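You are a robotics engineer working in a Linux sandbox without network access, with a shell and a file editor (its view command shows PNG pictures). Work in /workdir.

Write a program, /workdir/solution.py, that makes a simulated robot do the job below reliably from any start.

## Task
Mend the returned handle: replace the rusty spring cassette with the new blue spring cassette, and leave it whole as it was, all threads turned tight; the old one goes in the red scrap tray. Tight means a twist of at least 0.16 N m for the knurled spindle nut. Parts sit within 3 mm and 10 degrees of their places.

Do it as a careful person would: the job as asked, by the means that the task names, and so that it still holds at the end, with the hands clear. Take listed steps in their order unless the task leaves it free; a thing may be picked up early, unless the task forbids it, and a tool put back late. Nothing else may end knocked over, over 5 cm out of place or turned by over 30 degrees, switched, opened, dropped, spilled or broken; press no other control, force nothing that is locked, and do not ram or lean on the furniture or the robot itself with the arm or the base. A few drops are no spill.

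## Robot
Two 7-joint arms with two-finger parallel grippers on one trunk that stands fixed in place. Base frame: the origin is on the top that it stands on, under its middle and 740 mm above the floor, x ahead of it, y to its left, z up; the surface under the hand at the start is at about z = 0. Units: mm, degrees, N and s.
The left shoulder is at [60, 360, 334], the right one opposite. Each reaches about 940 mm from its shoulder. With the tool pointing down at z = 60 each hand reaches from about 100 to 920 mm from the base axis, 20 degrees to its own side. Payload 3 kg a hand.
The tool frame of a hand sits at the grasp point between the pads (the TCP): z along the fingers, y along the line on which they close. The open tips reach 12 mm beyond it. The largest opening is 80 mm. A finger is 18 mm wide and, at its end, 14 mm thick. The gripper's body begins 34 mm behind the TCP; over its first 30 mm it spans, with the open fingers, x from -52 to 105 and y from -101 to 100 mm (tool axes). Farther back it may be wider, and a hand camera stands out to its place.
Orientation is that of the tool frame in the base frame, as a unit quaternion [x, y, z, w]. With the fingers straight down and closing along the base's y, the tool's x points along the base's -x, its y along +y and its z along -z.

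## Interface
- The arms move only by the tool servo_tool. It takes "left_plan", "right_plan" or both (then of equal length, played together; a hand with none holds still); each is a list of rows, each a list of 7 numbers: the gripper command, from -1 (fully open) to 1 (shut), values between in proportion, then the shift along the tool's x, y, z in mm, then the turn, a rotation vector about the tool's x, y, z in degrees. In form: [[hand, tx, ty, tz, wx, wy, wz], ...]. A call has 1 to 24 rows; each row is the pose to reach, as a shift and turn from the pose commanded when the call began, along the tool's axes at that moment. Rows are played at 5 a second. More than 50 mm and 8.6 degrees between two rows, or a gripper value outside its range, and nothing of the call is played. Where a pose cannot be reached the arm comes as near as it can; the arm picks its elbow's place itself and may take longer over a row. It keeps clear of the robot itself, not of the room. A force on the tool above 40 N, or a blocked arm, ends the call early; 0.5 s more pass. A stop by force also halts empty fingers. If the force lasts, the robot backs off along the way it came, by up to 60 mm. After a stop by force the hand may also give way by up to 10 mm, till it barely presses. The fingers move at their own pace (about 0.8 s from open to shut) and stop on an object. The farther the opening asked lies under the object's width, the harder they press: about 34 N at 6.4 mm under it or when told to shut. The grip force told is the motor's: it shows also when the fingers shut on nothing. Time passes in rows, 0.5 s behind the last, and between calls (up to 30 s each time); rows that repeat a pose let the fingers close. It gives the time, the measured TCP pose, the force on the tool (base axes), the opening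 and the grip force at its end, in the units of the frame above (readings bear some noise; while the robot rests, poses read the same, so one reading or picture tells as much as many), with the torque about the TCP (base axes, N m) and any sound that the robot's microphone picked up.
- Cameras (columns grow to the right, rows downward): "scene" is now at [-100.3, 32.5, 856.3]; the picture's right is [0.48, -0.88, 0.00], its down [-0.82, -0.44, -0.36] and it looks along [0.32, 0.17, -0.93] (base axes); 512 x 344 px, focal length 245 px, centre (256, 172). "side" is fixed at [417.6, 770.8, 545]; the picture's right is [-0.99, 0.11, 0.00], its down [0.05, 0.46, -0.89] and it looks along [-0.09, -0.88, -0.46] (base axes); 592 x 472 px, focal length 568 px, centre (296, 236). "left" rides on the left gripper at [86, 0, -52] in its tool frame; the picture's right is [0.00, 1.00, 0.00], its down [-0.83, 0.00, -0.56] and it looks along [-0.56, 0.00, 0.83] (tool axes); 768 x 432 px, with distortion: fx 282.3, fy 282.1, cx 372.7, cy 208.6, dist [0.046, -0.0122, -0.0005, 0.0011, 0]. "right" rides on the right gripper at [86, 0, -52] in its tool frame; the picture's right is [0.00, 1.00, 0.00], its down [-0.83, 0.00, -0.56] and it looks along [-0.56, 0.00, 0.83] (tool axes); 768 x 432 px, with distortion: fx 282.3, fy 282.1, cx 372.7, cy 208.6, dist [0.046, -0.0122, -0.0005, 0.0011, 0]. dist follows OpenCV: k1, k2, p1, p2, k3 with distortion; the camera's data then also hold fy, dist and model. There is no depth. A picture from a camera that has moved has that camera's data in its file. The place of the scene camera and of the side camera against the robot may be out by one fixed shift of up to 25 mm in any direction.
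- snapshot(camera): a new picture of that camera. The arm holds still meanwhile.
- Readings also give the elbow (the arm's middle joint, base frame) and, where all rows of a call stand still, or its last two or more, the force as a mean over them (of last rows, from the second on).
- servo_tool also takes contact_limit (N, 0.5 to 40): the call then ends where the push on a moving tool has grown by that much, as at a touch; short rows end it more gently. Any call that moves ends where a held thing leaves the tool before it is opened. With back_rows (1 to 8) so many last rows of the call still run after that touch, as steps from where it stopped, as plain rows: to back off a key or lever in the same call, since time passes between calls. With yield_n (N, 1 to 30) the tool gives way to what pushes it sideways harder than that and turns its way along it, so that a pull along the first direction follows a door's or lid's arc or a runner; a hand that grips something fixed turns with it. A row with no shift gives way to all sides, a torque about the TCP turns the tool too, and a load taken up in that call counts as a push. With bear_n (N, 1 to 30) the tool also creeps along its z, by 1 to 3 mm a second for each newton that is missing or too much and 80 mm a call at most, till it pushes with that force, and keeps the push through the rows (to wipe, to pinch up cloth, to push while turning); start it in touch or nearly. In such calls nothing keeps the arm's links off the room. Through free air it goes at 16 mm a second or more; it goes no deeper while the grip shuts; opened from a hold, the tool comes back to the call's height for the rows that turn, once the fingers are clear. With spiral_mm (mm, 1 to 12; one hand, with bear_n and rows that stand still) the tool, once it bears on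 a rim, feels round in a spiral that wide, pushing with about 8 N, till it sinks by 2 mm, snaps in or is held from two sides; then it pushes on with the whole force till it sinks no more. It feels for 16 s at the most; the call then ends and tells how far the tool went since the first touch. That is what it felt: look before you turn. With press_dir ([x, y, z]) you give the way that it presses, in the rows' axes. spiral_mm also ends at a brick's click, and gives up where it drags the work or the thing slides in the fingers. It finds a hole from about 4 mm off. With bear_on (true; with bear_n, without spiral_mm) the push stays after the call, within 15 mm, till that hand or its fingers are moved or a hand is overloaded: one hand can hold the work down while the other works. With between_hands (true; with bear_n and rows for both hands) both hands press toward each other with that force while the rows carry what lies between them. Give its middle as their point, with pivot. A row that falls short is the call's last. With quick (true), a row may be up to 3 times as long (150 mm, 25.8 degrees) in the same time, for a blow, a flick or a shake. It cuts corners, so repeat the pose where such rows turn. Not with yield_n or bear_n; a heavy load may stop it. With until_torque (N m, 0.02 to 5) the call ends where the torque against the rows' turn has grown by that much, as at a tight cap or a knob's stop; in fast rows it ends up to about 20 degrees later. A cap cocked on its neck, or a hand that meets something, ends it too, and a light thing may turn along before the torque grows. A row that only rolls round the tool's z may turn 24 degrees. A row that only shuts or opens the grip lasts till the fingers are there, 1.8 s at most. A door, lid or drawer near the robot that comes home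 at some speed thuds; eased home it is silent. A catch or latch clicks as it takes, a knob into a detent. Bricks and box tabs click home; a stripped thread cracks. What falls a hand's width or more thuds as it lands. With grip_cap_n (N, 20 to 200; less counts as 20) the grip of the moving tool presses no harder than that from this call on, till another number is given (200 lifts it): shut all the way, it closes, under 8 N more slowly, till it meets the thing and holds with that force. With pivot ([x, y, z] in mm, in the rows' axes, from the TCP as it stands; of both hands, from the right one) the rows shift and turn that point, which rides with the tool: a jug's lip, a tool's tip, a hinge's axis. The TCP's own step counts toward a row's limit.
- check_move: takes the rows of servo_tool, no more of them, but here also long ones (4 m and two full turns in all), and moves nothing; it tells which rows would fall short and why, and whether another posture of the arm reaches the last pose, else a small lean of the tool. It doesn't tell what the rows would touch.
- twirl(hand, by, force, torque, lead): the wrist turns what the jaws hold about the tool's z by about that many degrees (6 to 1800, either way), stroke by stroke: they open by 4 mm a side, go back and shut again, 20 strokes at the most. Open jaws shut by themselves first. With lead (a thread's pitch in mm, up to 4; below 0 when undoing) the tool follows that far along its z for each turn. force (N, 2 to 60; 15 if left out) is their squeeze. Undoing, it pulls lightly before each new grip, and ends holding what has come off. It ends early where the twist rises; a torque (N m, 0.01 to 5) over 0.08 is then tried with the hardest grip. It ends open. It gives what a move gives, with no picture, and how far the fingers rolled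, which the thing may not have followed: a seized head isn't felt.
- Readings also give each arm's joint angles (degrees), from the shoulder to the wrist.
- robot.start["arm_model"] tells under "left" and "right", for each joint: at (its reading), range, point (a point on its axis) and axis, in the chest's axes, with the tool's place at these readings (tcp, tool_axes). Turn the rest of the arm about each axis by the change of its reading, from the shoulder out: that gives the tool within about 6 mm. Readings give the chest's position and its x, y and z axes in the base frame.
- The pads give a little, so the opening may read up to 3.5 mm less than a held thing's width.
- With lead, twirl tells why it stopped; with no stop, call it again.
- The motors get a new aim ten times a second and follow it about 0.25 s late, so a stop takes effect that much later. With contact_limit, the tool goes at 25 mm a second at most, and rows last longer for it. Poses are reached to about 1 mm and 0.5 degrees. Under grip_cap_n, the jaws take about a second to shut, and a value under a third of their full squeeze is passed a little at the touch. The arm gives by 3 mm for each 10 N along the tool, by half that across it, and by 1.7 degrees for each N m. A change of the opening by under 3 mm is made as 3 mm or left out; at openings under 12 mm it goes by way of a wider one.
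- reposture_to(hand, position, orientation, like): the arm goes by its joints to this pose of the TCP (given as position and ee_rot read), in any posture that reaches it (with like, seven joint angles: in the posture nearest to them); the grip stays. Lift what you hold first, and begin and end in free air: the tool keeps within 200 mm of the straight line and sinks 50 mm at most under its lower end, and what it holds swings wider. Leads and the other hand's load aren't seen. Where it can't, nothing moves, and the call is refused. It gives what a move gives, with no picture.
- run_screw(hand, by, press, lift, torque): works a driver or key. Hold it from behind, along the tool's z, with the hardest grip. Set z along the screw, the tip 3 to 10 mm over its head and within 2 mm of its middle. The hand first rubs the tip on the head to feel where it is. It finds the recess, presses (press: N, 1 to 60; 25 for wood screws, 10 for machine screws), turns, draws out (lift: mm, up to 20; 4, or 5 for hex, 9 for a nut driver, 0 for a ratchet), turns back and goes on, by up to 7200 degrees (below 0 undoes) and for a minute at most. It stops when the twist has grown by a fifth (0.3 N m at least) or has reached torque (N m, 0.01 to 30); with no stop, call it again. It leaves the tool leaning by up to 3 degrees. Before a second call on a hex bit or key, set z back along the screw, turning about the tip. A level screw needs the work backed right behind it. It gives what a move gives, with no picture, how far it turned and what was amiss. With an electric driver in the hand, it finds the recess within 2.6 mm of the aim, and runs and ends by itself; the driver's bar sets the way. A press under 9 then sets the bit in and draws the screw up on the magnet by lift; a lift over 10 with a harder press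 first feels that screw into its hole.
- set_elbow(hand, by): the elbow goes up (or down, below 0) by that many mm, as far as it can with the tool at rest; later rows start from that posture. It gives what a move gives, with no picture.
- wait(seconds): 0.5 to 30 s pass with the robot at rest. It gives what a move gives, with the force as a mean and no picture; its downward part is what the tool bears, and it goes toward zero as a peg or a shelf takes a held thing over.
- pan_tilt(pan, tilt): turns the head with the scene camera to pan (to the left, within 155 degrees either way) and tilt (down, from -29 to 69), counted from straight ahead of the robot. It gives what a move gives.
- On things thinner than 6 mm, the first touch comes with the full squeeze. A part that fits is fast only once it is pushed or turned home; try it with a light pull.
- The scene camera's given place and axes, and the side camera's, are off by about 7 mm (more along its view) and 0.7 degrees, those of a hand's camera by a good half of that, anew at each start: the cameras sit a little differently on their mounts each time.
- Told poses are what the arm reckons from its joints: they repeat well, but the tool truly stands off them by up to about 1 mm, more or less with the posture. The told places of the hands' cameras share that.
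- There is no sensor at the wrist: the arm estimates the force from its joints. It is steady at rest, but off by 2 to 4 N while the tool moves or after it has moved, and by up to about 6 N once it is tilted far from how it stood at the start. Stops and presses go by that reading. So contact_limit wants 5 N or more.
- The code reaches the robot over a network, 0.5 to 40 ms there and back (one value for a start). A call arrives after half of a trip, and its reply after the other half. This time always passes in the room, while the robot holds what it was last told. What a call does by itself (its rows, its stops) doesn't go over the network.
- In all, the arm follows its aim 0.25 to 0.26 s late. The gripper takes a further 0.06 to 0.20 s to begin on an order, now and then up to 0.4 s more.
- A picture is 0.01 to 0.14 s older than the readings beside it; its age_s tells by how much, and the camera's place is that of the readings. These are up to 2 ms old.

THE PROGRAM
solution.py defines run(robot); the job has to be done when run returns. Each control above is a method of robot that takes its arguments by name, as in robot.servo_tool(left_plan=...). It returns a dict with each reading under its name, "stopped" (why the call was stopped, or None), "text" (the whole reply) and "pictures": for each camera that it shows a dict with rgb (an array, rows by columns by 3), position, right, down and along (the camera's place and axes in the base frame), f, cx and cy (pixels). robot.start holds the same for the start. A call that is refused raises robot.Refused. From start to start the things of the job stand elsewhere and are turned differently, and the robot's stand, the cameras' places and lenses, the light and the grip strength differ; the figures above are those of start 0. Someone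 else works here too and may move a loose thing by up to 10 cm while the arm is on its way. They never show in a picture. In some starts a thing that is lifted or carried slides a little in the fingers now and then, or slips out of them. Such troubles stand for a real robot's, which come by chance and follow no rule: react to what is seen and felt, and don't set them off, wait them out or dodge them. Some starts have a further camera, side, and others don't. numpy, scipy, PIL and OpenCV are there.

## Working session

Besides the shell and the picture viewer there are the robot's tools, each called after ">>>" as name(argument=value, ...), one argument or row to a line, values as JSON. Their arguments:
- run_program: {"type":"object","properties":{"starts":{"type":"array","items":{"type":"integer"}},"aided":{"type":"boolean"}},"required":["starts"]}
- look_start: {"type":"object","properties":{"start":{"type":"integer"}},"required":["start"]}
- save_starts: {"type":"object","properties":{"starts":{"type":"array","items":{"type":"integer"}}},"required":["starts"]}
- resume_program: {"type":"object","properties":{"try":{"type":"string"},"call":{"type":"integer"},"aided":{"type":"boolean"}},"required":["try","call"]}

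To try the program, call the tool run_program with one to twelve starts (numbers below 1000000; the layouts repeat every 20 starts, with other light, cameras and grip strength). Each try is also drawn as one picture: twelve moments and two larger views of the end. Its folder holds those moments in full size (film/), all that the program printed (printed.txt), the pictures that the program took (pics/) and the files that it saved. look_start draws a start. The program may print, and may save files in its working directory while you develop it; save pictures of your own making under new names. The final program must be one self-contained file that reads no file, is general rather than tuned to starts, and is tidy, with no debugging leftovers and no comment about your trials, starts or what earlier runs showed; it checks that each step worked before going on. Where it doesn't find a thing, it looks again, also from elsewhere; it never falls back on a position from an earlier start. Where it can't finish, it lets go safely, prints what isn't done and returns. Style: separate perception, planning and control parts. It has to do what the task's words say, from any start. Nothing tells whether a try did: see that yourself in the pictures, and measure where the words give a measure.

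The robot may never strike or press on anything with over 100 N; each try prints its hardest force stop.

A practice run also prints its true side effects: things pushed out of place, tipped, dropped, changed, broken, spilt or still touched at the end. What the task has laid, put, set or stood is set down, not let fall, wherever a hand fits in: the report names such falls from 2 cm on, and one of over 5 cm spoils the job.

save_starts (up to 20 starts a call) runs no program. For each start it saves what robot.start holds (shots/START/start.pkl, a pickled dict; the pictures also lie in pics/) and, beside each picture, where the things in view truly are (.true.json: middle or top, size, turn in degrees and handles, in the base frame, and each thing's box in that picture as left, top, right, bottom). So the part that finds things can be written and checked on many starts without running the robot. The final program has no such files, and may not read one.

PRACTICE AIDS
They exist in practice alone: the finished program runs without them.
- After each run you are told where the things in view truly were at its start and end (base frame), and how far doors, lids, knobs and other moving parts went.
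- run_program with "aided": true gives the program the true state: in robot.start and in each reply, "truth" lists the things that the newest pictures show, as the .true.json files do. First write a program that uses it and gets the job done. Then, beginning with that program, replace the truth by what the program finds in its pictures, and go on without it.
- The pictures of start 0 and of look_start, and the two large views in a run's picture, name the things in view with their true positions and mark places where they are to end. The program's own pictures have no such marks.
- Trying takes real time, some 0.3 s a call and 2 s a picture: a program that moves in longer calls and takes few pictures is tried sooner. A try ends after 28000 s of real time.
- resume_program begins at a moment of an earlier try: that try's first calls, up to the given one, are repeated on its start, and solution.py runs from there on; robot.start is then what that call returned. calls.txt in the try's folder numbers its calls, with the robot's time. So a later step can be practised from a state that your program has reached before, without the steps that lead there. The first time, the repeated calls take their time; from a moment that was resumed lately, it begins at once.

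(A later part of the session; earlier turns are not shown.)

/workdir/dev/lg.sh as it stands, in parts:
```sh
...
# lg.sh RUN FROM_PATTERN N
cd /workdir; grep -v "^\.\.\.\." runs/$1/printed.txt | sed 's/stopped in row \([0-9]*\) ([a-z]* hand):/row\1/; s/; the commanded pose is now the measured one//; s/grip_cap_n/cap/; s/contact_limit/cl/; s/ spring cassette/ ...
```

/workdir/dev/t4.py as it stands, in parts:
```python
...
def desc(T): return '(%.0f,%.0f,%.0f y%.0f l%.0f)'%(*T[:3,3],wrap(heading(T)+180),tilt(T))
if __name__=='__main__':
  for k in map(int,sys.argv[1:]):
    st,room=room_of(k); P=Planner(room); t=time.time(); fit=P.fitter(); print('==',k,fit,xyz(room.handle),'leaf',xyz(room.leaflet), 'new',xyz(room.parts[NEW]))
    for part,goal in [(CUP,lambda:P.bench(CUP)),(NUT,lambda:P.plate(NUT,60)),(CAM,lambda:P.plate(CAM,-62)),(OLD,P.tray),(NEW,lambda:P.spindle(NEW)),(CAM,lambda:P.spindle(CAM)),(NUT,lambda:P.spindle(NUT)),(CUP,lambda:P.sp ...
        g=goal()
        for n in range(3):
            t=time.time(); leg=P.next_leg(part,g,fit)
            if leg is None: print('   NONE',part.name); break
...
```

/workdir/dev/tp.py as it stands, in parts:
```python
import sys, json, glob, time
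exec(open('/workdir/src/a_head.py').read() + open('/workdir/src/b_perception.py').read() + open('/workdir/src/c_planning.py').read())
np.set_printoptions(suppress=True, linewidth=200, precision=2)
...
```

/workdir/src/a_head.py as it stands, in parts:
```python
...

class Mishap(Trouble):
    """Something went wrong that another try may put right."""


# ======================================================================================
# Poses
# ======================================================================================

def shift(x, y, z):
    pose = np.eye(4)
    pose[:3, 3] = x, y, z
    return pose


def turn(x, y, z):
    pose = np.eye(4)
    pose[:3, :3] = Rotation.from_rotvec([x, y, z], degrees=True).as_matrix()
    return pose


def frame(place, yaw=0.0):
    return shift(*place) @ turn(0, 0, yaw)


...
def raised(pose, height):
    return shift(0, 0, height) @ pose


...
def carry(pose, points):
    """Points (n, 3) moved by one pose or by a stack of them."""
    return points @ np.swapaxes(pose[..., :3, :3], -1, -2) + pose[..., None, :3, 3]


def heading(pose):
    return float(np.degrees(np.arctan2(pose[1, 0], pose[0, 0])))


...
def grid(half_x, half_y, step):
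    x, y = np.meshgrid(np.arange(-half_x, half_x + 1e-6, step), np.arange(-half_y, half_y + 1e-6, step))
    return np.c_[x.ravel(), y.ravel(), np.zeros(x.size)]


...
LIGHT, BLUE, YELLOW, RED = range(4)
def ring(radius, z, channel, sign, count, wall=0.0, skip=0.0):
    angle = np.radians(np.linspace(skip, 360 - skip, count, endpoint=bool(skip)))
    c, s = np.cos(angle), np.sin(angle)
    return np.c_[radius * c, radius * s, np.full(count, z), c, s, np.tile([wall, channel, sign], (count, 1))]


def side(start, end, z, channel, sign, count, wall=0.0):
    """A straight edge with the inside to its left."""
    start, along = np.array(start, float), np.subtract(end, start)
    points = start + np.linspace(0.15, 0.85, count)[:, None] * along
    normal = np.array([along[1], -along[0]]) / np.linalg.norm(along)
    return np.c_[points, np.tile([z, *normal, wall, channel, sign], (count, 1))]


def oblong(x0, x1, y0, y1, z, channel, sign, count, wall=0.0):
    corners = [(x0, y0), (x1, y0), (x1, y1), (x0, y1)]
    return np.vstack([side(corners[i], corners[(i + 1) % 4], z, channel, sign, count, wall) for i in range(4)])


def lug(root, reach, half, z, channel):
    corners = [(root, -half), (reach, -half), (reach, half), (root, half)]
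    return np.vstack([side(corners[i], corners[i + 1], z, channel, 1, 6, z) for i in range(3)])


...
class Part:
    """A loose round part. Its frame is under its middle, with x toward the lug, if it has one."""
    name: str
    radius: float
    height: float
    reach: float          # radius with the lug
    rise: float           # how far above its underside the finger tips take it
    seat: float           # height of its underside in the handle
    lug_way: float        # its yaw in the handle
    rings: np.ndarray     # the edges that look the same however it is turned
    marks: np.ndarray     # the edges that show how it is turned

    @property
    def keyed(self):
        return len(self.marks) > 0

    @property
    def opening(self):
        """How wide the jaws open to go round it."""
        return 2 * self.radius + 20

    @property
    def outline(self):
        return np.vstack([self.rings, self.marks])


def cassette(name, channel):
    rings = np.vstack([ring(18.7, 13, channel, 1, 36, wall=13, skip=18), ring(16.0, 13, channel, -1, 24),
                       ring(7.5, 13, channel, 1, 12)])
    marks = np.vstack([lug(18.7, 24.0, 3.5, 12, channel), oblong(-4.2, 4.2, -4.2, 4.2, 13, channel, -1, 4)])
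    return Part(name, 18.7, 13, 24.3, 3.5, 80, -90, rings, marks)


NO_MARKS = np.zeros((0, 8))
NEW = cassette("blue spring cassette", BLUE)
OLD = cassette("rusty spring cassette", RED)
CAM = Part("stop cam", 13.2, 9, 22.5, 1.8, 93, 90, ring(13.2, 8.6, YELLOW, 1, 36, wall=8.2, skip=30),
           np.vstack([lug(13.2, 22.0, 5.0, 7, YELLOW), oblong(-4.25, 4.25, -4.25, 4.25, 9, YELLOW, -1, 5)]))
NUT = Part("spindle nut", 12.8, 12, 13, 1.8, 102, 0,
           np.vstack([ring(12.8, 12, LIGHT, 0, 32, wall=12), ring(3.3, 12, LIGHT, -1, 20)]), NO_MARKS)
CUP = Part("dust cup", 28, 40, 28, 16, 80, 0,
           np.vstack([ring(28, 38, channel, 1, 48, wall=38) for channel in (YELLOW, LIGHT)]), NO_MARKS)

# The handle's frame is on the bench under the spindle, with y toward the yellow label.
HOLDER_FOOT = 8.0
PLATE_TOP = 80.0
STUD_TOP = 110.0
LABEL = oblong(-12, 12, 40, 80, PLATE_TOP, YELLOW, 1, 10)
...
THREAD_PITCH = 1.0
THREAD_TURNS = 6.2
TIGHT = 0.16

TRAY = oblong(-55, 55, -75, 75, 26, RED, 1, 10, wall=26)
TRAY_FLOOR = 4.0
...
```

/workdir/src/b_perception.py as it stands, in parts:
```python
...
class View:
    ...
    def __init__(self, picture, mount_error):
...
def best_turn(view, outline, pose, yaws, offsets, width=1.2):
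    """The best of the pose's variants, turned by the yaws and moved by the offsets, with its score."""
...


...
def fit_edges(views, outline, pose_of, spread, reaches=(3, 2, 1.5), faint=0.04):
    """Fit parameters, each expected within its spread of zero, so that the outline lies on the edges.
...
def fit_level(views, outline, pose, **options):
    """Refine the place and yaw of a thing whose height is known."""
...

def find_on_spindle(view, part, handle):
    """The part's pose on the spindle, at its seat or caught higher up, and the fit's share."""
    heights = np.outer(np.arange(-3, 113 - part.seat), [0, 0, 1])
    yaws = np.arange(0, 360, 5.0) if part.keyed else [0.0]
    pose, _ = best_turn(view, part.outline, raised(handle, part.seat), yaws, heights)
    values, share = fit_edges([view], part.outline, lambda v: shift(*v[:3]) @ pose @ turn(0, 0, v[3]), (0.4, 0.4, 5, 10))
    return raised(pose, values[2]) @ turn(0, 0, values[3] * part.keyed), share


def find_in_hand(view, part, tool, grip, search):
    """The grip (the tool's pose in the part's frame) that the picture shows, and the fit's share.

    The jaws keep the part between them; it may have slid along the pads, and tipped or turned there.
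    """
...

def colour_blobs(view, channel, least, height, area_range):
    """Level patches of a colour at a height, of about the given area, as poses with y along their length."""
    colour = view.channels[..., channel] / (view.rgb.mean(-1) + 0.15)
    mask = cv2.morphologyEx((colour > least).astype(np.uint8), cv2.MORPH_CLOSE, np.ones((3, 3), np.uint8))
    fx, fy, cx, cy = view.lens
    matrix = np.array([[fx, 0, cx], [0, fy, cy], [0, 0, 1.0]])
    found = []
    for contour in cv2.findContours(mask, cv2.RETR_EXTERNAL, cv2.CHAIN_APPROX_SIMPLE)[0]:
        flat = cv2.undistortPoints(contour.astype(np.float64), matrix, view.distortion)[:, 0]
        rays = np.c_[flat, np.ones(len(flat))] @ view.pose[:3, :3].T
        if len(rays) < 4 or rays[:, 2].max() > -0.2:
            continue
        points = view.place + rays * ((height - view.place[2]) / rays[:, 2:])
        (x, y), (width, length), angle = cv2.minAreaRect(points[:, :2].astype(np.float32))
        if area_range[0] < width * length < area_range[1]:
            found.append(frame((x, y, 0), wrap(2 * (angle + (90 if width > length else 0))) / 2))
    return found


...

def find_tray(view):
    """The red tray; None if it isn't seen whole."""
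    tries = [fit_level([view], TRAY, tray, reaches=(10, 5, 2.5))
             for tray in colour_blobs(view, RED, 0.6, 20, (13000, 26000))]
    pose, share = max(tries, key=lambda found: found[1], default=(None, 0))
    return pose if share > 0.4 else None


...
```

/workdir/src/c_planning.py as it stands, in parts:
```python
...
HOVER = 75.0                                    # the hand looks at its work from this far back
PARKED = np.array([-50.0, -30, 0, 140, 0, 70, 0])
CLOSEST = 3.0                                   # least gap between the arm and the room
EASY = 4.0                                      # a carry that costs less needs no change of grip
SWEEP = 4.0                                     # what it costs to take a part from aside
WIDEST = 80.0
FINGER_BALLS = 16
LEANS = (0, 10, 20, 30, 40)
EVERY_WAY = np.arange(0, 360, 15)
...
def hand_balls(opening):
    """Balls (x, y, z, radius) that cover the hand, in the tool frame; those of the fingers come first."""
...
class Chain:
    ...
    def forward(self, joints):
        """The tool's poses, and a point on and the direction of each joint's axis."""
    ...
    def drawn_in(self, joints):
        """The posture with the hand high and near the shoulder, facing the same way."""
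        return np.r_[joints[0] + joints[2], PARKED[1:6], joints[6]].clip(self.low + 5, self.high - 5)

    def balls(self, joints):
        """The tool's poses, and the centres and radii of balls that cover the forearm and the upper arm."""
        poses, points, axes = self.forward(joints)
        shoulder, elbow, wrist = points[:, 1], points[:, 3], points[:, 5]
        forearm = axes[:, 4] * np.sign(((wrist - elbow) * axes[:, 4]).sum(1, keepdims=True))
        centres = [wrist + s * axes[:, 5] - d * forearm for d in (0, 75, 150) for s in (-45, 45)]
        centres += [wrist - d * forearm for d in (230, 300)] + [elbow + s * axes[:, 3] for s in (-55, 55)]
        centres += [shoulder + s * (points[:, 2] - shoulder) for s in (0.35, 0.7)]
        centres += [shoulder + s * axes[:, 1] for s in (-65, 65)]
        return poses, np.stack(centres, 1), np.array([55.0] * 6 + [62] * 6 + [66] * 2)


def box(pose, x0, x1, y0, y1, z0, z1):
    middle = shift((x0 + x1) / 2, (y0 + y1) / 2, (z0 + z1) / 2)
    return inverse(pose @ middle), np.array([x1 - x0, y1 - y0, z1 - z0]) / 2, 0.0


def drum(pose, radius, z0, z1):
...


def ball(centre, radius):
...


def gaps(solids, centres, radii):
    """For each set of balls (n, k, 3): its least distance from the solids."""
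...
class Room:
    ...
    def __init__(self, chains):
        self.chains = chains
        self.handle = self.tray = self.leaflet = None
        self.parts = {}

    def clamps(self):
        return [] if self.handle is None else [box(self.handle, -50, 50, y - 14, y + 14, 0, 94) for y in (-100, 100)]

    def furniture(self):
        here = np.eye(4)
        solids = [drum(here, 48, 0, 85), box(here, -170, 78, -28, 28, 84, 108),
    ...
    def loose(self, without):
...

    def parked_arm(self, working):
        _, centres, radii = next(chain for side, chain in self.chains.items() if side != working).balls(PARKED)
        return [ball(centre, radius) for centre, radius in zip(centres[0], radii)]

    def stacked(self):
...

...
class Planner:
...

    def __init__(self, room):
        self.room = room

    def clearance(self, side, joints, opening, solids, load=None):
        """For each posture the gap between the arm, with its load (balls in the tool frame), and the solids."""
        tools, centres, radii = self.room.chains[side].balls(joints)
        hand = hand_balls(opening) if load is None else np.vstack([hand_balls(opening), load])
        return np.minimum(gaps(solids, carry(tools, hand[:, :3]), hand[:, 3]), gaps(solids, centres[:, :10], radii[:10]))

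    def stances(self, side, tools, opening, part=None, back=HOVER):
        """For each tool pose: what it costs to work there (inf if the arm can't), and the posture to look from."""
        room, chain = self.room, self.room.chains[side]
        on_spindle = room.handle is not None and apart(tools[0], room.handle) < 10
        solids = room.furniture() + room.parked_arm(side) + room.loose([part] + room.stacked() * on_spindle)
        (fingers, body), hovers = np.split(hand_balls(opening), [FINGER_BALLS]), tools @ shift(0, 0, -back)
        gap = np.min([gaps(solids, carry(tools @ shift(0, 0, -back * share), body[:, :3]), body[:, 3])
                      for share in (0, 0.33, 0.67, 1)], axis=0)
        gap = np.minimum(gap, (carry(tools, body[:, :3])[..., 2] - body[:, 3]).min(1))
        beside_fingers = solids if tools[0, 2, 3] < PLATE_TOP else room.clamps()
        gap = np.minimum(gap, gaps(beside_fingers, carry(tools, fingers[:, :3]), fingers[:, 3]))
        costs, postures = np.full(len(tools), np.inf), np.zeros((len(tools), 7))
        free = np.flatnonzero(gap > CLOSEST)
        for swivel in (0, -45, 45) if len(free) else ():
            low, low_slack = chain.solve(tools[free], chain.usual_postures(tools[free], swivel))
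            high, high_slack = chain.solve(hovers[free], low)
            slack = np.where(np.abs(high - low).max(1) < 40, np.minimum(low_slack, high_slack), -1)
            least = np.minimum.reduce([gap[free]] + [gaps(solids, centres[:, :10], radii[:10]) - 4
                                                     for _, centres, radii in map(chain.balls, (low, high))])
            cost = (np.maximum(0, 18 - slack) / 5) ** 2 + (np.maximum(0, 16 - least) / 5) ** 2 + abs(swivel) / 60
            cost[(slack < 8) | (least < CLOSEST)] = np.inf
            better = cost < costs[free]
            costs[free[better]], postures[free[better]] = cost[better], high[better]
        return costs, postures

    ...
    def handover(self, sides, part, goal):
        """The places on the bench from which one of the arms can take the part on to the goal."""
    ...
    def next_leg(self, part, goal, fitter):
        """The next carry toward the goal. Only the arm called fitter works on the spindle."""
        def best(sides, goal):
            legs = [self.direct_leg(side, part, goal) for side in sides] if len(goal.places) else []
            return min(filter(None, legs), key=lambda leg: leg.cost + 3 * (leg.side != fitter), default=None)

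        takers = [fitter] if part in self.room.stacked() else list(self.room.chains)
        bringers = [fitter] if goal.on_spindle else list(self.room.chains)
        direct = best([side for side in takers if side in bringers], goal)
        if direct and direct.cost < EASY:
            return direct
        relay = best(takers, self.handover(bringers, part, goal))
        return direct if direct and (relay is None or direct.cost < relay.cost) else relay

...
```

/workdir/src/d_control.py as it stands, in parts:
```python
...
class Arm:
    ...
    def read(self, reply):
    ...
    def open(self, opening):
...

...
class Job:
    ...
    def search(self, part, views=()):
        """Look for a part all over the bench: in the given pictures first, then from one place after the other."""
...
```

```bash
cd /workdir && cat dev/mont.py; for s in 1 2 3 4 7 8; do grep -B3 -A1 "left the tool\|slipped\|did not close" runs/016_start$s/printed.txt | grep -v "^--" | sed 's/stopped in row \([0-9]*\) ([a-z]* hand):/row\1/; s/ spring cassette//' | cut -c1-210 | sed "s/^/$s /"; done | head -70; grep -h "twirl" runs/016_start3/printed.txt | cut -c130-420
```

```text
import sys
from PIL import Image
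def mont(files, box=None, scale=2, cols=2, out='v/a.png'):
    ims=[Image.open(f).convert('RGB') for f in files]
    if box: ims=[i.crop(box) for i in ims]
    ims=[i.resize((int(i.width*scale),int(i.height*scale)),Image.LANCZOS) for i in ims]
    w=max(i.width for i in ims); h=max(i.height for i in ims)
    W=Image.new('RGB',(w*cols,h*((len(ims)+cols-1)//cols)))
    for k,i in enumerate(ims): W.paste(i,((k%cols)*w,(k//cols)*h))
    W.save('/workdir/'+out)
3    #70 look left 
3   inhand stop cam (299.4 -71.1 97.0 y89.3 t0.1) d_tool [-1.16 -0.39  0.1 ] rot [-0.    0.07 -0.01] px 2.03 share 0.15 TRUE [300.0, -66.0, 98.0] y-90.0 t0
3    #71 289s l servo5  (300.2 -70.0 139.1 y-90.5 t0.2) q f[ 1.7 -0.3  0.9] op24.8/44  
3    #72 290s l repos  (299.5 -129.0 139.1 y-90.0 t0.5) q[61, 17, 2, 128, 0, 35, -26] f[ 0.3 -0.7  2.5] op0.0/34 stopped (left hand): the held thing left the tool; the commanded pose is now the measured one dq 2
3 stop cam: the arm was stopped: stopped (left hand): the held thing left the tool; the commanded pose is now the measured one; trying again
3    #73 292s l servo1  (299.5 -128.9 138.9 y-90.0 t0.5) q f[ 0.5 -0.8  2.7] op80.0/0  
3    #118 352s l repos  (140.6 -160.2 60.0 y-30.3 t0.2) q[80, 25, 1, 131, -1, 24, 52] f[ 2.1 -0.1  0.8] op36.4/43  dq 1
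3    #119 look left 
3   inhand blue (141.5 -160.2 44.1 y149.8 t0.2) d_tool [-0.34  0.35  0.05] rot [-0.   -0.11 -0.92] px 1.16 share 0.77 TRUE [138.0, -158.0, 51.0] y150.0 t0
3    #120 354s l servo16 {'contact_limit': 6} (140.5 -160.4 36.7 y-30.1 t0.2) q f[ 1.2 -0.3  1.2] op9.6/0 row8 the held thing left the tool; the commanded pose is now the measured one 
3    #121 356s l servo9 {'contact_limit': 6} (140.5 -160.6 25.5 y-30.1 t0.1) q f[1.7 0.  0.6] op0.0/34 row6 TOUCH 
4    #80 look left 
4   inhand rusty (300.7 -19.4 79.7 y-89.2 t0.4) d_tool [0.62 0.56 0.33] rot [-0.   -0.4   1.02] px 2.71 share 0.45 TRUE [300.0, -22.0, 87.0] y-90.0 t0
4    #81 320s l servo8  (300.0 -19.7 140.3 y-90.2 t0.2) q f[ 0.7  1.9 -0.4] op36.5/42  
4    #82 321s l repos  (401.8 143.7 149.0 y-51.4 t0.5) q[40, -4, -8, 155, 0, 28, -19] f[ 1.4  0.1 -0.1] op0.0/30 heard: thud | stopped (left hand): the held thing left the tool; the commanded pose is now the meas
4 rusty: the arm was stopped: stopped (left hand): the held thing left the tool; the commanded pose is now the measured one; trying again
4    #83 323s l servo1  (401.6 142.2 149.1 y-51.4 t0.5) q f[ 1.2  1.5 -1.1] op79.7/0  
4    #108 look right 
4   inhand rusty (405.0 133.0 -1.4 y-41.5 t0.9) d_tool [-2.59  0.36  1.45] rot [ 0.64 -0.64  0.64] px 1.47 share 0.67 TRUE [404.0, 131.0, 7.0] y-43.0 t0
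4    #109 370s r servo2  (402.5 132.5 60.8 y2.9 t0.3) q f[ 0.4 -0.6 -0.2] op23.9/0  
4    #110 371s r repos  (402.7 132.7 60.8 y2.9 t0.3) q[55, 33, 0, 116, 0, 31, 52] f[ 0.3 -0.5 -0.1] op0.0/32 stopped (right hand): the held thing left the tool; the commanded pose is now the measured one dq 10
4 rusty: the arm was stopped: stopped (right hand): the held thing left the tool; the commanded pose is now the measured one; trying again
4    #111 372s r servo1  (402.8 132.7 60.8 y2.9 t0.3) q f[ 0.2 -0.6 -0.1] op79.4/0  
0.1  2.1] op39.2/0 fingers rolled: -90.0 | strokes: 2 
1.8  2.1] op39.2/0 fingers rolled: -900.0 | strokes: 6 
 -1.2  2.2] op40.4/0 fingers rolled: -730.0 | strokes: 5 
 -0.8 -0.3] op25.2/17 fingers rolled: -540.0 | strokes: 4 | stopped: it has come off its thread and is still held 
 -1.4  2.7] op39.2/0 fingers rolled: 720.0 | strokes: 5 
7 -1.   0.3] op39.6/0 fingers rolled: 720.0 | strokes: 5 
  -1.8  0.7] op39.2/0 fingers rolled: 720.0 | strokes: 5 
 1.4 -0.9  0.8] op39.6/0 fingers rolled: 95.0 | strokes: 4 | stopped: it turns too hard, or the strokes slip, at about 0.49 N m 
```

```bash
cd /workdir && cat > dev/pic.py <<'EOF'
# pic.py cols scale run:call ... -> v/a.png ; call = hook number
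import sys, glob, re, cv2, numpy as np
def files(run):
    looks=[int(m.group(1)) for m in re.finditer(r'#(\d+) look', open(f'/workdir/runs/{run}/printed.txt').read())]
    pics=sorted(f for f in glob.glob(f'/workdir/runs/{run}/pics/*.png') if not re.search(r'/000_',f))
    return dict(zip(looks,pics))
if __name__=='__main__':
    cols,scale=int(sys.argv[1]),float(sys.argv[2]); ims=[]
    for a in sys.argv[3:]:
        run,calls=a.split(':')
        for c in calls.split(','):
            im=cv2.resize(cv2.imread(files(run)[int(c)]),None,fx=scale,fy=scale,interpolation=cv2.INTER_AREA)
            cv2.putText(im,run+':'+c,(4,14),0,.45,(0,255,255),1); ims.append(im)
    h,w=ims[0].shape[:2]; W=np.zeros((h*((len(ims)+cols-1)//cols),w*cols,3),np.uint8)
    for n,i in enumerate(ims): W[n//cols*h:n//cols*h+h,n%cols*w:n%cols*w+w]=i
    cv2.imwrite('/workdir/v/a.png',W)
EOF
for s in 1 2 3 4 8; do grep -B1 "Done: put the rusty" runs/016_start$s/printed.txt | head -1; done; python3 dev/pic.py 2 0.8 016_start1:84,88
```

```text
   #88 look left 
   #122 look right 
   #104 look left 
   #132 look right 
   #118 look right 
```

View /workdir/v/a.png

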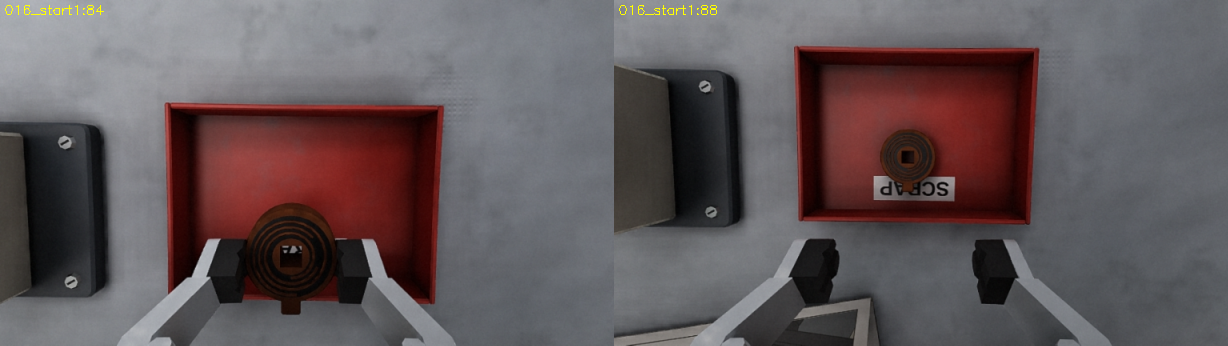

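```bash
cd /workdir && grep -h "TRUE" runs/016_start3/printed.txt | grep "cam" | cut -c1-170 | head -12; grep -h "tight\|turned by\|went" runs/016_start1/*.txt | head
```

```text
  spindle stop cam (300.1 -70.0 97.3 y89.3 t0.0) dz 4.3 share 0.62 TRUE [300.0, -66.0, 97.0] y-90.0 t0
  spindle stop cam (300.1 -70.0 93.2 y89.6 t0.0) dz 0.2 share 0.62 TRUE [300.0, -66.0, 97.0] y-90.0 t0
  spindle stop cam (300.1 -70.0 97.3 y89.2 t0.0) dz 4.3 share 0.64 TRUE [300.0, -66.0, 97.0] y-90.0 t0
  spindle stop cam (300.1 -70.0 97.1 y89.3 t0.0) dz 4.1 share 0.61 TRUE [300.0, -66.0, 97.0] y-90.0 t0
  inhand stop cam (299.4 -71.1 97.0 y89.3 t0.1) d_tool [-1.16 -0.39  0.1 ] rot [-0.    0.07 -0.01] px 2.03 share 0.15 TRUE [300.0, -66.0, 98.0] y-90.0 t0
  find stop cam 520 (180.3 -86.3 0.0 y59.6 t0.0) share 0.39 TRUE [302.0, -129.0, 85.0] y-109.0 t0 0.6s
  find stop cam 520 (327.4 158.6 4.0 y9.7 t0.0) share 0.27 TRUE [302.0, -129.0, 85.0] y-109.0 t0 0.4s
  find stop cam 520 (298.4 61.1 8.0 y-22.7 t0.0) share 0.16 TRUE [302.0, -129.0, 85.0] y-109.0 t0 0.4s
  find stop cam 520 (301.0 -133.4 80.0 y73.1 t0.0) share 0.84 TRUE [302.0, -129.0, 85.0] y-109.0 t0 0.4s
  spindle stop cam (300.1 -70.0 96.7 y-53.8 t0.0) dz 3.7 share 0.27 TRUE [302.0, -129.0, 85.0] y-109.0 t0
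  find stop cam 12 (301.5 -132.8 80.0 y70.3 t0.0) share 0.73 TRUE [302.0, -129.0, 85.0] y-109.0 t0 0.1s
  inhand stop cam (302.0 -135.6 78.6 y74.0 t1.8) d_tool [-2.77  0.87  1.34] rot [-0.4   1.71  3.66] px 3.36 share 0.61 TRUE [303.0, -129.0, 85.0] y-108.0 t0
   #105 350s l servo2 {'bear_n': 8, 'spiral_mm': 3} (300.2 -18.3 95.3 y-89.7 t0.2) q f[1.2 1.1 1.1] op36.9/40 the left tool went since the first touch: [0.4, 1.3, -20.8] | stopped in row 2 (left hand): it sank and bears again, or is held from two sides; the commanded pose is now the measured one 
   #120 369s l servo2 {'bear_n': 8, 'spiral_mm': 3} (300.3 -18.9 106.8 y-89.7 t0.3) q f[-0.5  1.3  1.6] op25.5/40 the left tool went since the first touch: [0.2, 1.3, -8.0] | stopped in row 2 (left hand): it sank and bears again, or is held from two sides; the commanded pose is now the measured one 
Done: fit the nut and turn it tight
```

```bash
cd /workdir && cp -r src /tmp/src_016 && python3 - <<'EOF'
import re
def sub(f, a, b, n=1):
    s=open(f).read(); assert s.count(a)>=1, (f,a); open(f,'w').write(s.replace(a,b) if n==0 else s.replace(a,b,n))
A,B,C='src/a_head.py','src/b_perception.py','src/c_planning.py'
sub(A,'''class Mishap(Trouble):
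    """Something went wrong that another try may put right."""
''','''class Mishap(Trouble):
    """Something went wrong that another try may put right."""


class Blocked(Mishap):
    """The arm did not get to where it was sent."""
''')
sub(A,'''def lug(root, reach, half, z, channel):
    corners = [(root, -half), (reach, -half), (reach, half), (root, half)]
    return np.vstack([side(corners[i], corners[i + 1], z, channel, 1, 6, z) for i in range(3)])''','''def lug(root, reach, half, z, channel, sign):
    corners = [(root, -half), (reach, -half), (reach, half), (root, half)]
    return np.vstack([side(corners[i], corners[i + 1], z, channel, sign, 6, z) for i in range(3)])''')
sub(A,'''def cassette(name, channel):
    rings = np.vstack([ring(18.7, 13, channel, 1, 36, wall=13, skip=18), ring(16.0, 13, channel, -1, 24),
                       ring(7.5, 13, channel, 1, 12)])
    marks = np.vstack([lug(18.7, 24.0, 3.5, 12, channel), oblong(-4.2, 4.2, -4.2, 4.2, 13, channel, -1, 4)])
    return Part(name, 18.7, 13, 24.3, 3.5, 80, -90, rings, marks)
''','''def cassette(name, channel, sign):
    rings = np.vstack([ring(18.7, 13, channel, sign, 36, wall=13, skip=18), ring(16.0, 13, channel, -1, 24),
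                       ring(7.5, 13, channel, 1, 12)])
    marks = np.vstack([lug(18.7, 24.0, 3.5, 12, channel, sign), oblong(-4.2, 4.2, -4.2, 4.2, 13, channel, -sign, 4)])
    return Part(name, 18.7, 13, 24.3, 3.5, (80, SQUARE_TOP, STUD_TOP), -90, rings, marks)
''')
sub(A,'''    seat: float           # height of its underside in the handle
''','''    rests: tuple          # heights at which its underside may rest on the spindle, its seat first
''')
sub(A,'''    @property
    def keyed(self):''','''    @property
    def seat(self):
        return self.rests[0]

    @property
    def keyed(self):''')
s=open(A).read()
i=s.index('NO_MARKS = '); j=s.index("# The handle's frame"); k=s.index('TRAY = oblong')
parts='''NO_MARKS = np.zeros((0, 8))
NEW = cassette("blue spring cassette", BLUE, 1)
OLD = cassette("rusty spring cassette", RED, 0)
CAM = Part("stop cam", 13.2, 9, 22.5, 1.8, (93, SQUARE_TOP, STUD_TOP), 90,
           ring(13.2, 8.6, YELLOW, 1, 36, wall=8.2, skip=30),
           np.vstack([lug(13.2, 22.0, 5.0, 7, YELLOW, 1), oblong(-4.25, 4.25, -4.25, 4.25, 9, YELLOW, -1, 5)]))
NUT = Part("spindle nut", 12.8, 12, 13, 1.8, (102, 102 + THREAD_TURNS * THREAD_PITCH), 0,
           np.vstack([ring(12.8, 12, LIGHT, 0, 32, wall=12), ring(3.3, 12, LIGHT, -1, 20)]), NO_MARKS)
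CUP = Part("dust cup", 28, 40, 28, 16, (80,), 0,
           np.vstack([ring(28, 38, channel, 1, 48, wall=38) for channel in (YELLOW, LIGHT)]), NO_MARKS)

'''
handle=s[j:k].replace('STUD_TOP = 110.0','SQUARE_TOP = 101.0\nSTUD_TOP = 110.0').replace('TIGHT = 0.16\n','')
s=s[:i]+handle+parts+s[k:]
open(A,'w').write(s)

s=open(B).read()
i=s.index('def find_on_spindle'); j=s.index('def colour_blobs')
s=s[:i]+'''def find_on_spindle(view, part, handle):
    """The part's pose on the spindle, at its seat or caught higher up, and the fit's share."""
    def at(height):
        yaws = np.arange(0, 360, 5.0) if part.keyed else [0.0]
        pose, _ = best_turn(view, part.outline, raised(handle, height), yaws, grid(1, 1, 1))
        values, share = fit_edges([view], part.outline, lambda v: shift(*v[:3]) @ pose @ turn(0, 0, v[3]),
                                  (0.4, 0.4, 0.4, 10))
        return frame(raised(handle, height)[:3, 3], heading(pose) + values[3] * part.keyed), share

    return max(map(at, part.rests), key=lambda found: found[1] + 0.1 * (found[0][2, 3] == part.seat))


'''+s[j:]
s=s.replace('''def find_tray(view):
    """The red tray; None if it isn't seen whole."""
    tries = [fit_level([view], TRAY, tray, reaches=(10, 5, 2.5))
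             for tray in colour_blobs(view, RED, 0.6, 20, (13000, 26000))]
''','''def find_tray(view, last=None):
    """The red tray, where it was last or elsewhere; None if it isn't seen."""
    guesses = colour_blobs(view, RED, 0.6, 20, (13000, 26000)) + ([] if last is None else [last])
    tries = [fit_level([view], TRAY, tray, reaches=(10, 5, 2.5)) for tray in guesses]
''')
open(B,'w').write(s)

sub(C,'PARKED = np.array([-50.0, -30, 0, 140, 0, 70, 0])','''DRAWN_IN = np.array([0.0, -30, 0, 140, 0, 70, 0])
PARKED = np.array([40.0, 0, -90, 115, 0, 65, 0])''')
sub(C,'EASY = 4.0                                      # a carry that costs less needs no change of grip\n','''ELBOW_ROOM = 24.0                               # the robot keeps its arms this much farther apart
RELAY = 4.0                                     # what it costs to set a part down and take it anew
''')
sub(C,'FINGER_BALLS = 16\n','FINGER_BALLS, FOREARM_BALLS = 16, 13\n')
sub(C,'np.r_[joints[0] + joints[2], PARKED[1:6], joints[6]]','np.r_[joints[0] + joints[2], DRAWN_IN[1:6], joints[6]]')
s=open(C).read()
i=s.index('        centres = [wrist + s * axes[:, 5]'); j=s.index('def box(')
s=s[:i]+'''        balls = [(wrist - back * forearm, radius) for back, radius in ((0, 55), (240, 60), (310, 60))]
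        balls += [(wrist - back * forearm + s * out * axes[:, 5], radius) for s in (-1, 1)
                  for back, out, radius in ((0, 78, 52), (60, 85, 42), (120, 70, 42), (180, 30, 55))]
        balls += [(elbow + s * 55 * axes[:, 3], 60) for s in (-1, 1)]
        balls += [(shoulder + share * (points[:, 2] - shoulder), 62) for share in (0.35, 0.7)]
        balls += [(shoulder + s * 72 * axes[:, 1], 60) for s in (-1, 1)]
        return poses, np.stack([centre for centre, _ in balls], 1), np.array([radius for _, radius in balls], float)

    def forearm(self, joints):
        """The centres and radii of the balls that cover the forearm."""
        _, centres, radii = self.balls(joints)
        return centres[:, :FOREARM_BALLS], radii[:FOREARM_BALLS]


'''+s[j:]
s=s.replace('''        _, centres, radii = next(chain for side, chain in self.chains.items() if side != working).balls(PARKED)
        return [ball(centre, radius) for centre, radius in zip(centres[0], radii)]
''','''        chain = next(chain for side, chain in self.chains.items() if side != working)
        _, centres, radii = chain.balls(PARKED)
        return ([ball(centre, radius + ELBOW_ROOM) for centre, radius in zip(centres[0], radii)]
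                + [drum(shift(*chain.shoulder[:2], 0), 60 + ELBOW_ROOM, 140, 390)])
''')
s=s.replace('''        tools, centres, radii = self.room.chains[side].balls(joints)
        hand = hand_balls(opening) if load is None else np.vstack([hand_balls(opening), load])
        return np.minimum(gaps(solids, carry(tools, hand[:, :3]), hand[:, 3]), gaps(solids, centres[:, :10], radii[:10]))
''','''        chain = self.room.chains[side]
        hand = hand_balls(opening) if load is None else np.vstack([hand_balls(opening), load])
        return np.minimum(gaps(solids, carry(chain.forward(joints)[0], hand[:, :3]), hand[:, 3]),
                          gaps(solids, *chain.forearm(joints)))
''')
s=s.replace('''            least = np.minimum.reduce([gap[free]] + [gaps(solids, centres[:, :10], radii[:10]) - 4
                                                     for _, centres, radii in map(chain.balls, (low, high))])
''','''            least = np.minimum.reduce([gap[free]] + [gaps(solids, *chain.forearm(joints)) for joints in (low, high)])
''')
s=s.replace('''            cost[(slack < 8) | (least < CLOSEST)] = np.inf
''','''            cost += 5 * sum(np.abs(high - posture).max(1) < 20 for posture in self.shunned[side])
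            cost[(slack < 8) | (least < CLOSEST)] = np.inf
''')
s=s.replace('''    def __init__(self, room):
        self.room = room
''','''    def __init__(self, room):
        self.room = room
        self.shunned = {side: [] for side in room.chains}       # postures in which an arm was blocked
''')
s=s.replace('''        solids = room.furniture() + room.parked_arm(side) + room.loose([part] + room.stacked() * on_spindle)
''','''        loose = room.loose([part] + room.stacked() * on_spindle)
        solids = room.furniture() + room.parked_arm(side) + loose
''')
s=s.replace('''else room.clamps()
''','''else room.clamps() + loose
''')
s=s.replace('''        if direct and direct.cost < EASY:
            return direct
        relay = best(takers, self.handover(bringers, part, goal))
        return direct if direct and (relay is None or direct.cost < relay.cost) else relay''','''        if direct and direct.cost < RELAY + 2:
            return direct
        relay = best(takers, self.handover(bringers, part, goal))
        return direct if direct and (relay is None or direct.cost < relay.cost + RELAY) else relay''')
open(C,'w').write(s)
EOF
sed -i 's/P.plate(NUT,60)/P.plate(NUT,54)/; s/P.plate(CAM,-62)/P.plate(CAM,-58)/' dev/t4.py; nproc; (for k in "0 1 2 3 4" "5 6 7 8 9" "10 11 12 13 14" "15 16 17 18 19"; do OMP_NUM_THREADS=1 python3 dev/t4.py $k > "/tmp/t4_${k%% *}.txt" 2>&1 & done; wait); cat /tmp/t4_0.txt /tmp/t4_5.txt /tmp/t4_10.txt /tmp/t4_15.txt | sed 's/\[[^]]*\] \[[^]]*\] hops/hops/' | grep -v "dust .* [01]\.[0-9] " | cut -c1-150
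```

```text
2
== 0 left [200. -70.   0.   0.] leaf [387.63 -54.05   0.     3.  ] new [  21.08 -158.61    0.     40.  ]
   rusty left  4.5 (200,-72,97 y-90 l10) 0 -> (302,120,17 y0 l10) hops 2 12.9s
   rusty right 0.0 (300,120,16 y0 l0) 0 -> (190,210,20 y0 l0) hops 1 7.5s
   blue  left  35.9 (35,-147,17 y-45 l10) 18 -> (299,-399,17 y125 l10) hops 3 8.2s
   blue  left  5.7 (300,-400,16 y-135 l0) 0 -> (200,-70,96 y-75 l0) hops None 1.7s
== 1 left [300. -20.   0.   0.] leaf [443.97  20.24   0.    10.  ] new [ 356.36 -273.11    0.    -49.  ]
   rusty left  4.6 (300,-24,99 y-90 l30) 0 -> (308,260,23 y0 l30) hops 2 2.8s
   blue  left  0.0 (356,-273,16 y-49 l0) 0 -> (300,-20,96 y-90 l0) hops 1 0.2s
== 2 left [250. -20.   0.   0.] leaf [344.97 -86.24   0.   -10.  ] new [ 181.93 -260.6     0.    -34.  ]
   dust  left  2.6 (250,-20,108 y0 l0) 0 -> (140,-80,28 y0 l0) hops 1 1.4s
   rusty left  7.6 (250,-24,99 y-90 l30) 0 -> (258,260,23 y0 l30) hops 2 10.0s
   blue  left  5.0 (183,-261,17 y-4 l10) 0 -> (261,-279,17 y30 l10) hops 1 4.3s
   blue  left  0.0 (260,-280,16 y0 l0) 0 -> (250,-20,96 y-90 l0) hops 1 0.1s
== 3 left [300. -70.   0.   0.] leaf [ 390.63 -118.95    0.     -3.  ] new [ 184.43  -85.4     0.   -166.  ]
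   dust  left  2.5 (300,-70,108 y0 l0) 0 -> (260,-320,28 y-60 l0) hops 1 0.9s
   rusty left  3.7 (300,-73,98 y-90 l20) 0 -> (307,210,22 y0 l20) hops 2 1.3s
   blue  left  3.5 (184,-85,16 y-16 l0) 0 -> (140,-160,16 y0 l0) hops 1 3.4s
   blue  left  0.0 (140,-160,16 y-150 l0) 0 -> (300,-70,96 y-90 l0) hops 1 0.1s
== 4 left [300. -20.   0.   0.] leaf [440.51 -35.32   0.    -1.  ] new [ 353.36 -225.81    0.    161.  ]
   rusty left  4.6 (300,-24,99 y-90 l30) 0 -> (308,260,23 y0 l30) hops 2 1.2s
   blue  left  0.1 (353,-226,16 y146 l0) 0 -> (300,-20,96 y-105 l0) hops 2 0.1s
== 5 right [250.  80.   0.   0.] leaf [363.5 124.    0.    0. ] new [ 194.4  -249.31    0.   -164.  ]
   rusty right 2.5 (250,82,97 y90 l10) 0 -> (256,360,21 y0 l10) hops 1 3.6s
   blue  left  10.2 (191,-232,16 y11 l0) 18 -> (380,-200,16 y25 l0) hops 1 8.0s
   blue  right 2.2 (380,-200,16 y30 l0) 0 -> (250,80,96 y90 l0) hops 2 0.2s
== 6 left [300. -20.   0.   0.] leaf [407.69  -7.1    0.     9.  ] new [ 213.47   20.02    0.   -126.  ]
   rusty left  4.6 (300,-24,99 y-90 l30) 0 -> (308,260,23 y0 l30) hops 3 2.4s
   blue  left  9.9 (209,22,19 y159 l30) 0 -> (296,-279,19 y165 l30) hops 3 6.0s
   blue  left  0.0 (300,-280,15 y-120 l0) 0 -> (300,-20,96 y-90 l0) hops 1 0.2s
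== 7 left [300. -20.   0.   0.] leaf [423.74   7.73   0.    -4.  ] new [ 294.25 -273.83    0.   -120.  ]
   rusty left  4.6 (300,-24,99 y-90 l30) 0 -> (308,260,23 y0 l30) hops 2 2.4s
   blue  left  0.0 (294,-274,16 y-120 l0) 0 -> (300,-20,96 y-90 l0) hops 1 0.2s
== 8 left [250. -70.   0.   0.] leaf [ 464.51 -153.68    0.      1.  ] new [ 359.55 -179.52    0.     12.  ]
   rusty left  5.9 (250,-74,99 y-90 l30) 0 -> (258,210,23 y0 l30) hops 2 2.5s
   blue  left  4.8 (360,-180,15 y-153 l0) 0 -> (250,-70,96 y105 l0) hops 1 0.2s
== 9 left [300. -20.   0.   0.] leaf [473.27 -78.59   0.   -11.  ] new [ 161.52 -212.45    0.     79.  ]
   dust  left  2.0 (300,-20,108 y0 l0) 0 -> (300,-320,28 y30 l0) hops 1 1.7s
   rusty left  4.6 (300,-24,99 y-90 l30) 0 -> (308,260,23 y0 l30) hops 2 2.6s
   blue  left  0.1 (162,-212,16 y94 l0) 0 -> (300,-20,96 y-75 l0) hops 1 0.2s
== 10 left [200. -20.   0.   0.] leaf [414.5 -78.    0.    0. ] new [ 333.78 -249.49    0.     85.  ]
   dust  left  2.9 (200,-20,108 y0 l0) 0 -> (340,80,28 y-30 l0) hops 1 0.9s
   spind left  2.6 (200,-20,116 y0 l0) 0 -> (200,34,94 y-90 l0) hops 1 0.3s
   rusty left  10.2 (200,-20,96 y-90 l0) 0 -> (340,-120,16 y30 l0) hops 1 13.2s
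   rusty right 2.6 (340,-120,16 y30 l0) 0 -> (190,260,20 y150 l0) hops 3 6.2s
   blue  left  2.7 (334,-249,15 y25 l0) 0 -> (300,-280,16 y-30 l0) hops 1 8.8s
   blue  left  0.0 (300,-280,16 y30 l0) 0 -> (200,-20,96 y-90 l0) hops 1 0.2s
   spind left  2.6 (200,34,94 y-90 l0) 0 -> (200,-20,116 y-90 l0) hops 1 0.3s
== 11 left [300. -20.   0.   0.] leaf [459.27  43.41   0.   -11.  ] new [ 362.98 -227.28    0.     66.  ]
   rusty left  4.6 (300,-24,99 y-90 l30) 0 -> (308,260,23 y0 l30) hops 2 2.4s
   blue  left  1.4 (363,-227,16 y96 l0) 0 -> (300,-20,96 y-60 l0) hops 2 0.3s
== 12 left [300. -20.   0.   0.] leaf [480.97 -17.76   0.    10.  ] new [398.12  28.68   0.   148.  ]
   rusty left  4.6 (300,-24,99 y-90 l30) 0 -> (308,260,23 y0 l30) hops 2 2.4s
   blue  left  5.8 (398,29,16 y163 l0) 0 -> (300,-20,96 y-75 l0) hops 2 0.2s
== 13 left [ 300. -120.    0.    0.] leaf [ 486.03 -141.91    0.     -6.  ] new [ 130.51 -134.83    0.     -4.  ]
   dust  left  2.2 (300,-120,108 y0 l0) 0 -> (340,-360,28 y-60 l0) hops 1 1.6s
   rusty left  2.7 (300,-123,98 y-90 l20) 0 -> (307,160,22 y0 l20) hops 2 1.9s
   blue  left  0.0 (131,-135,16 y-4 l0) 0 -> (300,-120,96 y-90 l0) hops 1 0.2s
== 14 right [250.  30.   0.   0.] leaf [456.63 -41.95   0.    -3.  ] new [ 252.07 -179.6     0.   -146.  ]
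   rusty right 0.8 (250,30,96 y90 l0) 0 -> (240,310,20 y150 l0) hops 1 0.7s
   blue  left  7.2 (250,-182,18 y-131 l20) 0 -> (377,199,18 y-165 l20) hops 2 5.9s
   blue  right 0.0 (380,200,16 y0 l0) 0 -> (250,30,96 y90 l0) hops 1 0.2s
== 15 right [250.  30.   0.   0.] leaf [362.27 -14.59   0.   -11.  ] new [  34.59 -110.35    0.    -15.  ]
   rusty right 0.8 (250,30,96 y90 l0) 0 -> (240,310,20 y150 l0) hops 1 0.9s
   blue  left  14.1 (27,-127,18 y-35 l20) -18 -> (378,282,18 y130 l20) hops 3 9.3s
   blue  right 0.0 (380,280,16 y-30 l0) 0 -> (250,30,96 y90 l0) hops 1 0.2s
== 16 right [300.  80.   0.   0.] leaf [398.44  84.57   0.     8.  ] new [ 348.86 -199.35    0.    110.  ]
   rusty right 0.7 (300,80,96 y90 l0) 0 -> (290,360,20 y-180 l0) hops 1 0.8s
   blue  right 5.2 (349,-196,18 y95 l20) 0 -> (418,-238,18 y135 l20) hops 1 5.2s
   blue  right 0.5 (420,-240,16 y-30 l0) 0 -> (300,80,96 y90 l0) hops 1 0.2s
== 17 left [250. -20.   0.   0.] leaf [402.5 -11.    0.    0. ] new [114.91  25.5    0.    88.  ]
   rusty left  7.6 (250,-24,99 y-90 l30) 0 -> (258,260,23 y0 l30) hops 2 13.2s
   blue  left  13.7 (122,42,18 y-12 l20) 18 -> (263,-279,18 y20 l20) hops 3 6.9s
   blue  left  0.0 (260,-280,16 y120 l0) 0 -> (250,-20,96 y-90 l0) hops 1 0.1s
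== 18 left [ 250. -170.    0.    0.] leaf [ 435.03 -173.91    0.     -6.  ] new [ 359.9  -119.67    0.   -111.  ]
   dust  left  2.2 (250,-170,108 y0 l0) 0 -> (100,-160,28 y-60 l0) hops 1 0.7s
   rusty left  2.8 (250,-173,98 y-90 l20) 0 -> (257,110,22 y0 l20) hops 2 1.8s
   blue  left  8.4 (356,-104,16 y-166 l0) -16 -> (380,80,16 y-25 l0) hops 3 4.1s
   blue  left  0.0 (380,80,16 y30 l0) 0 -> (250,-170,96 y-90 l0) hops 1 0.1s
== 19 right [300.  30.   0.   0.] leaf [406.97 -26.29   0.   -13.  ] new [ 183.25 -149.17    0.    120.  ]
   rusty right 0.0 (300,30,96 y90 l0) 0 -> (290,310,20 y150 l0) hops 1 0.6s
   blue  left  4.3 (183,-149,16 y-90 l0) 0 -> (420,240,16 y-30 l0) hops 3 3.4s
   blue  right 0.0 (420,240,16 y0 l0) 0 -> (300,30,96 y90 l0) hops 1 0.1s
```

```bash
cd /workdir && python3 - <<'EOF'
def sub(f, a, b, n=1):
    s=open(f).read(); assert s.count(a)>=1, (f,a); open(f,'w').write(s.replace(a,b) if n==0 else s.replace(a,b,n))
C='src/c_planning.py'
sub(C,'PARKED = np.array([40.0, 0, -90, 115, 0, 65, 0])\n','')
sub(C,'''    def balls(self, joints):''','''    def parked(self, spot):
        """The posture with the hand out to the side, and the slim side of the shoulder toward a spot close by."""
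        x, y = spot[:2] - self.shoulder[:2]
        bearing = np.clip(np.degrees(np.arctan2(y, x)) * self.axes[0, 2], -40, 100) if np.hypot(x, y) < 280 else 40
        return np.array([bearing, -10, -50 - bearing, 115, 0, 65, 0])

    def balls(self, joints):''')
sub(C,'''        self.parts = {}
''','''        self.parts = {}
        self.make_way(np.zeros(3))

    def make_way(self, spot):
        """Choose for each arm how it waits while the other works at the spot."""
        self.parking = {side: chain.parked(spot) for side, chain in self.chains.items()}
''')
sub(C,'''        chain = next(chain for side, chain in self.chains.items() if side != working)
        _, centres, radii = chain.balls(PARKED)
''','''        chain = self.chains[OTHER[working]]
        _, centres, radii = chain.balls(self.parking[OTHER[working]])
''')
sub(C,'WIDEST = 80.0\n','WIDEST = 80.0\nOTHER = {"left": "right", "right": "left"}\n')
sub('dev/t4.py','t=time.time(); leg=','t=time.time(); room.make_way(room.parts[part][:3,3]); leg=')
EOF
cat > dev/t4all.sh <<'EOF'
#!/bin/bash
cd /workdir; OMP_NUM_THREADS=1 python3 dev/t4.py $1 > /tmp/t4_a.txt 2>&1 & OMP_NUM_THREADS=1 python3 dev/t4.py $2 > /tmp/t4_b.txt 2>&1; wait
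cat /tmp/t4_a.txt /tmp/t4_b.txt | grep -v "dust .* [012]\.[0-9] " | cut -c1-190
EOF
chmod +x dev/t4all.sh; dev/t4all.sh "0 2 5" "15 17 14"
```

```text
== 0 left [200. -70.   0.   0.] leaf [387.63 -54.05   0.     3.  ] new [  21.08 -158.61    0.     40.  ]
   rusty left  4.5 (200,-72,97 y-90 l10) 0 -> (302,120,17 y0 l10) [ 74.   5.  -1. 136.  -4.  48. -14.] [ 39.   2.   4. 160.  15.  26.  29.] hops 2 6.1s
   rusty right 0.0 (300,120,16 y0 l0) 0 -> (190,210,20 y0 l0) [ 63.  22.  -0. 130.  -0.  28.  63.] [ 77.  27.  -0. 120.  -0.  33.  77.] hops 1 3.7s
   blue  left  20.9 (38,-165,17 y-105 l10) 18 -> (299,-239,17 y125 l10) [ 60.  30.  33. 121. -25.  47.   6.] [  71.   32.   -2.  116.   -3.   23. -163.] hops 2 3.9s
   blue  left  1.6 (300,-240,16 y120 l0) 0 -> (200,-70,96 y120 l0) [  68.   36.    0.  105.   -0.   39. -172.] [  72.   -0.   -0.  146.   -0.   34. -168.] hops 1 0.1s
== 2 left [250. -20.   0.   0.] leaf [344.97 -86.24   0.   -10.  ] new [ 181.93 -260.6     0.    -34.  ]
   rusty left  7.6 (250,-24,99 y-90 l30) 0 -> (258,260,23 y0 l30) [ 71.  16.  -2. 123. -10.  71. -15.] [ 74.  -0. -56. 162.  12.  47.   8.] hops 2 7.0s
   blue  left  5.3 (183,-261,17 y-4 l10) 0 -> (261,-279,17 y30 l10) [ 72.  36.   4. 105.  10.  44.  64.] [ 65.  38.   5. 101.  11.  40.  91.] hops 1 3.2s
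   blue  left  0.1 (260,-280,16 y0 l0) 0 -> (250,-20,96 y-90 l0) [73. 39.  0. 99. -0. 42. 73.] [ 63.  -4.   0. 151.   0.  33. -27.] hops 1 0.1s
== 5 right [250.  80.   0.   0.] leaf [363.5 124.    0.    0. ] new [ 194.4  -249.31    0.   -164.  ]
   rusty right 2.5 (250,82,97 y90 l10) 0 -> (256,360,21 y0 l10) [ 69.   9.  -1. 131.  -5.  49. -18.] [ 51.  61.  33.  68. -22.  62.  81.] hops 1 1.8s
   blue  left  10.2 (191,-232,16 y11 l0) 18 -> (380,-200,16 y25 l0) [ 78.  30.   0. 115.   0.  35.  89.] [ 60.  35.   0. 105.   0.  39.  85.] hops 1 4.0s
   blue  right 2.2 (380,-200,16 y30 l0) 0 -> (250,80,96 y90 l0) [ 27.   2.   0. 163.   0.  15.  -3.] [ 67.   4.   0. 141.   0.  35. -23.] hops 2 0.1s
== 15 right [250.  30.   0.   0.] leaf [362.27 -14.59   0.   -11.  ] new [  34.59 -110.35    0.    -15.  ]
   rusty right 0.8 (250,30,96 y90 l0) 0 -> (240,310,20 y150 l0) [ 64.  -3.  -0. 150.  -0.  33. -26.] [ 50.  47.  30.  91. -29.  50. -59.] hops 1 0.4s
   blue  left  14.1 (27,-127,18 y-35 l20) -18 -> (378,282,18 y130 l20) [ 83.  22.   5. 127.  20.  45.  36.] [ 23.  -1.  -2. 166. 103.  10.  48.] hops 2 4.4s
   blue  right 0.0 (380,280,16 y-30 l0) 0 -> (250,30,96 y90 l0) [63. 47. -0. 85. -0. 48. 93.] [ 64.  -3.  -0. 150.  -0.  33. -26.] hops 1 0.1s
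== 17 left [250. -20.   0.   0.] leaf [402.5 -11.    0.    0. ] new [114.91  25.5    0.    88.  ]
   rusty left  7.6 (250,-24,99 y-90 l30) 0 -> (258,260,23 y0 l30) [ 71.  16.  -2. 123. -10.  71. -15.] [ 74.  -0. -56. 162.  12.  47.   8.] hops 2 6.5s
   blue  left  13.7 (122,42,18 y-12 l20) 18 -> (263,-279,18 y20 l20) [ 65.   2.   6. 159.  32.  33.  30.] [59. 41.  8. 97. 20. 46. 71.] hops 3 3.7s
   blue  left  0.1 (260,-280,16 y120 l0) 0 -> (250,-20,96 y-90 l0) [  73.   39.   -0.   99.    0.   42. -167.] [ 63.  -4.  -0. 151.  -0.  33. -27.] hops 1 0.1s
== 14 right [250.  30.   0.   0.] leaf [456.63 -41.95   0.    -3.  ] new [ 252.07 -179.6     0.   -146.  ]
   rusty right 0.8 (250,30,96 y90 l0) 0 -> (240,310,20 y150 l0) [ 64.  -3.  -0. 150.  -0.  33. -26.] [ 50.  47.  30.  91. -29.  50. -59.] hops 1 0.4s
   blue  left  7.2 (250,-182,18 y-131 l20) 0 -> (377,199,18 y-165 l20) [ 81.  33.  -5. 109. -17.  52. -42.] [ 19.   1.   4. 163. -91.  12. -53.] hops 3 4.0s
   blue  right 0.0 (380,200,16 y0 l0) 0 -> (250,30,96 y90 l0) [ 60.  36.  -0. 105.  -0.  39.  60.] [ 64.  -3.  -0. 150.  -0.  33. -26.] hops 1 0.1s
```

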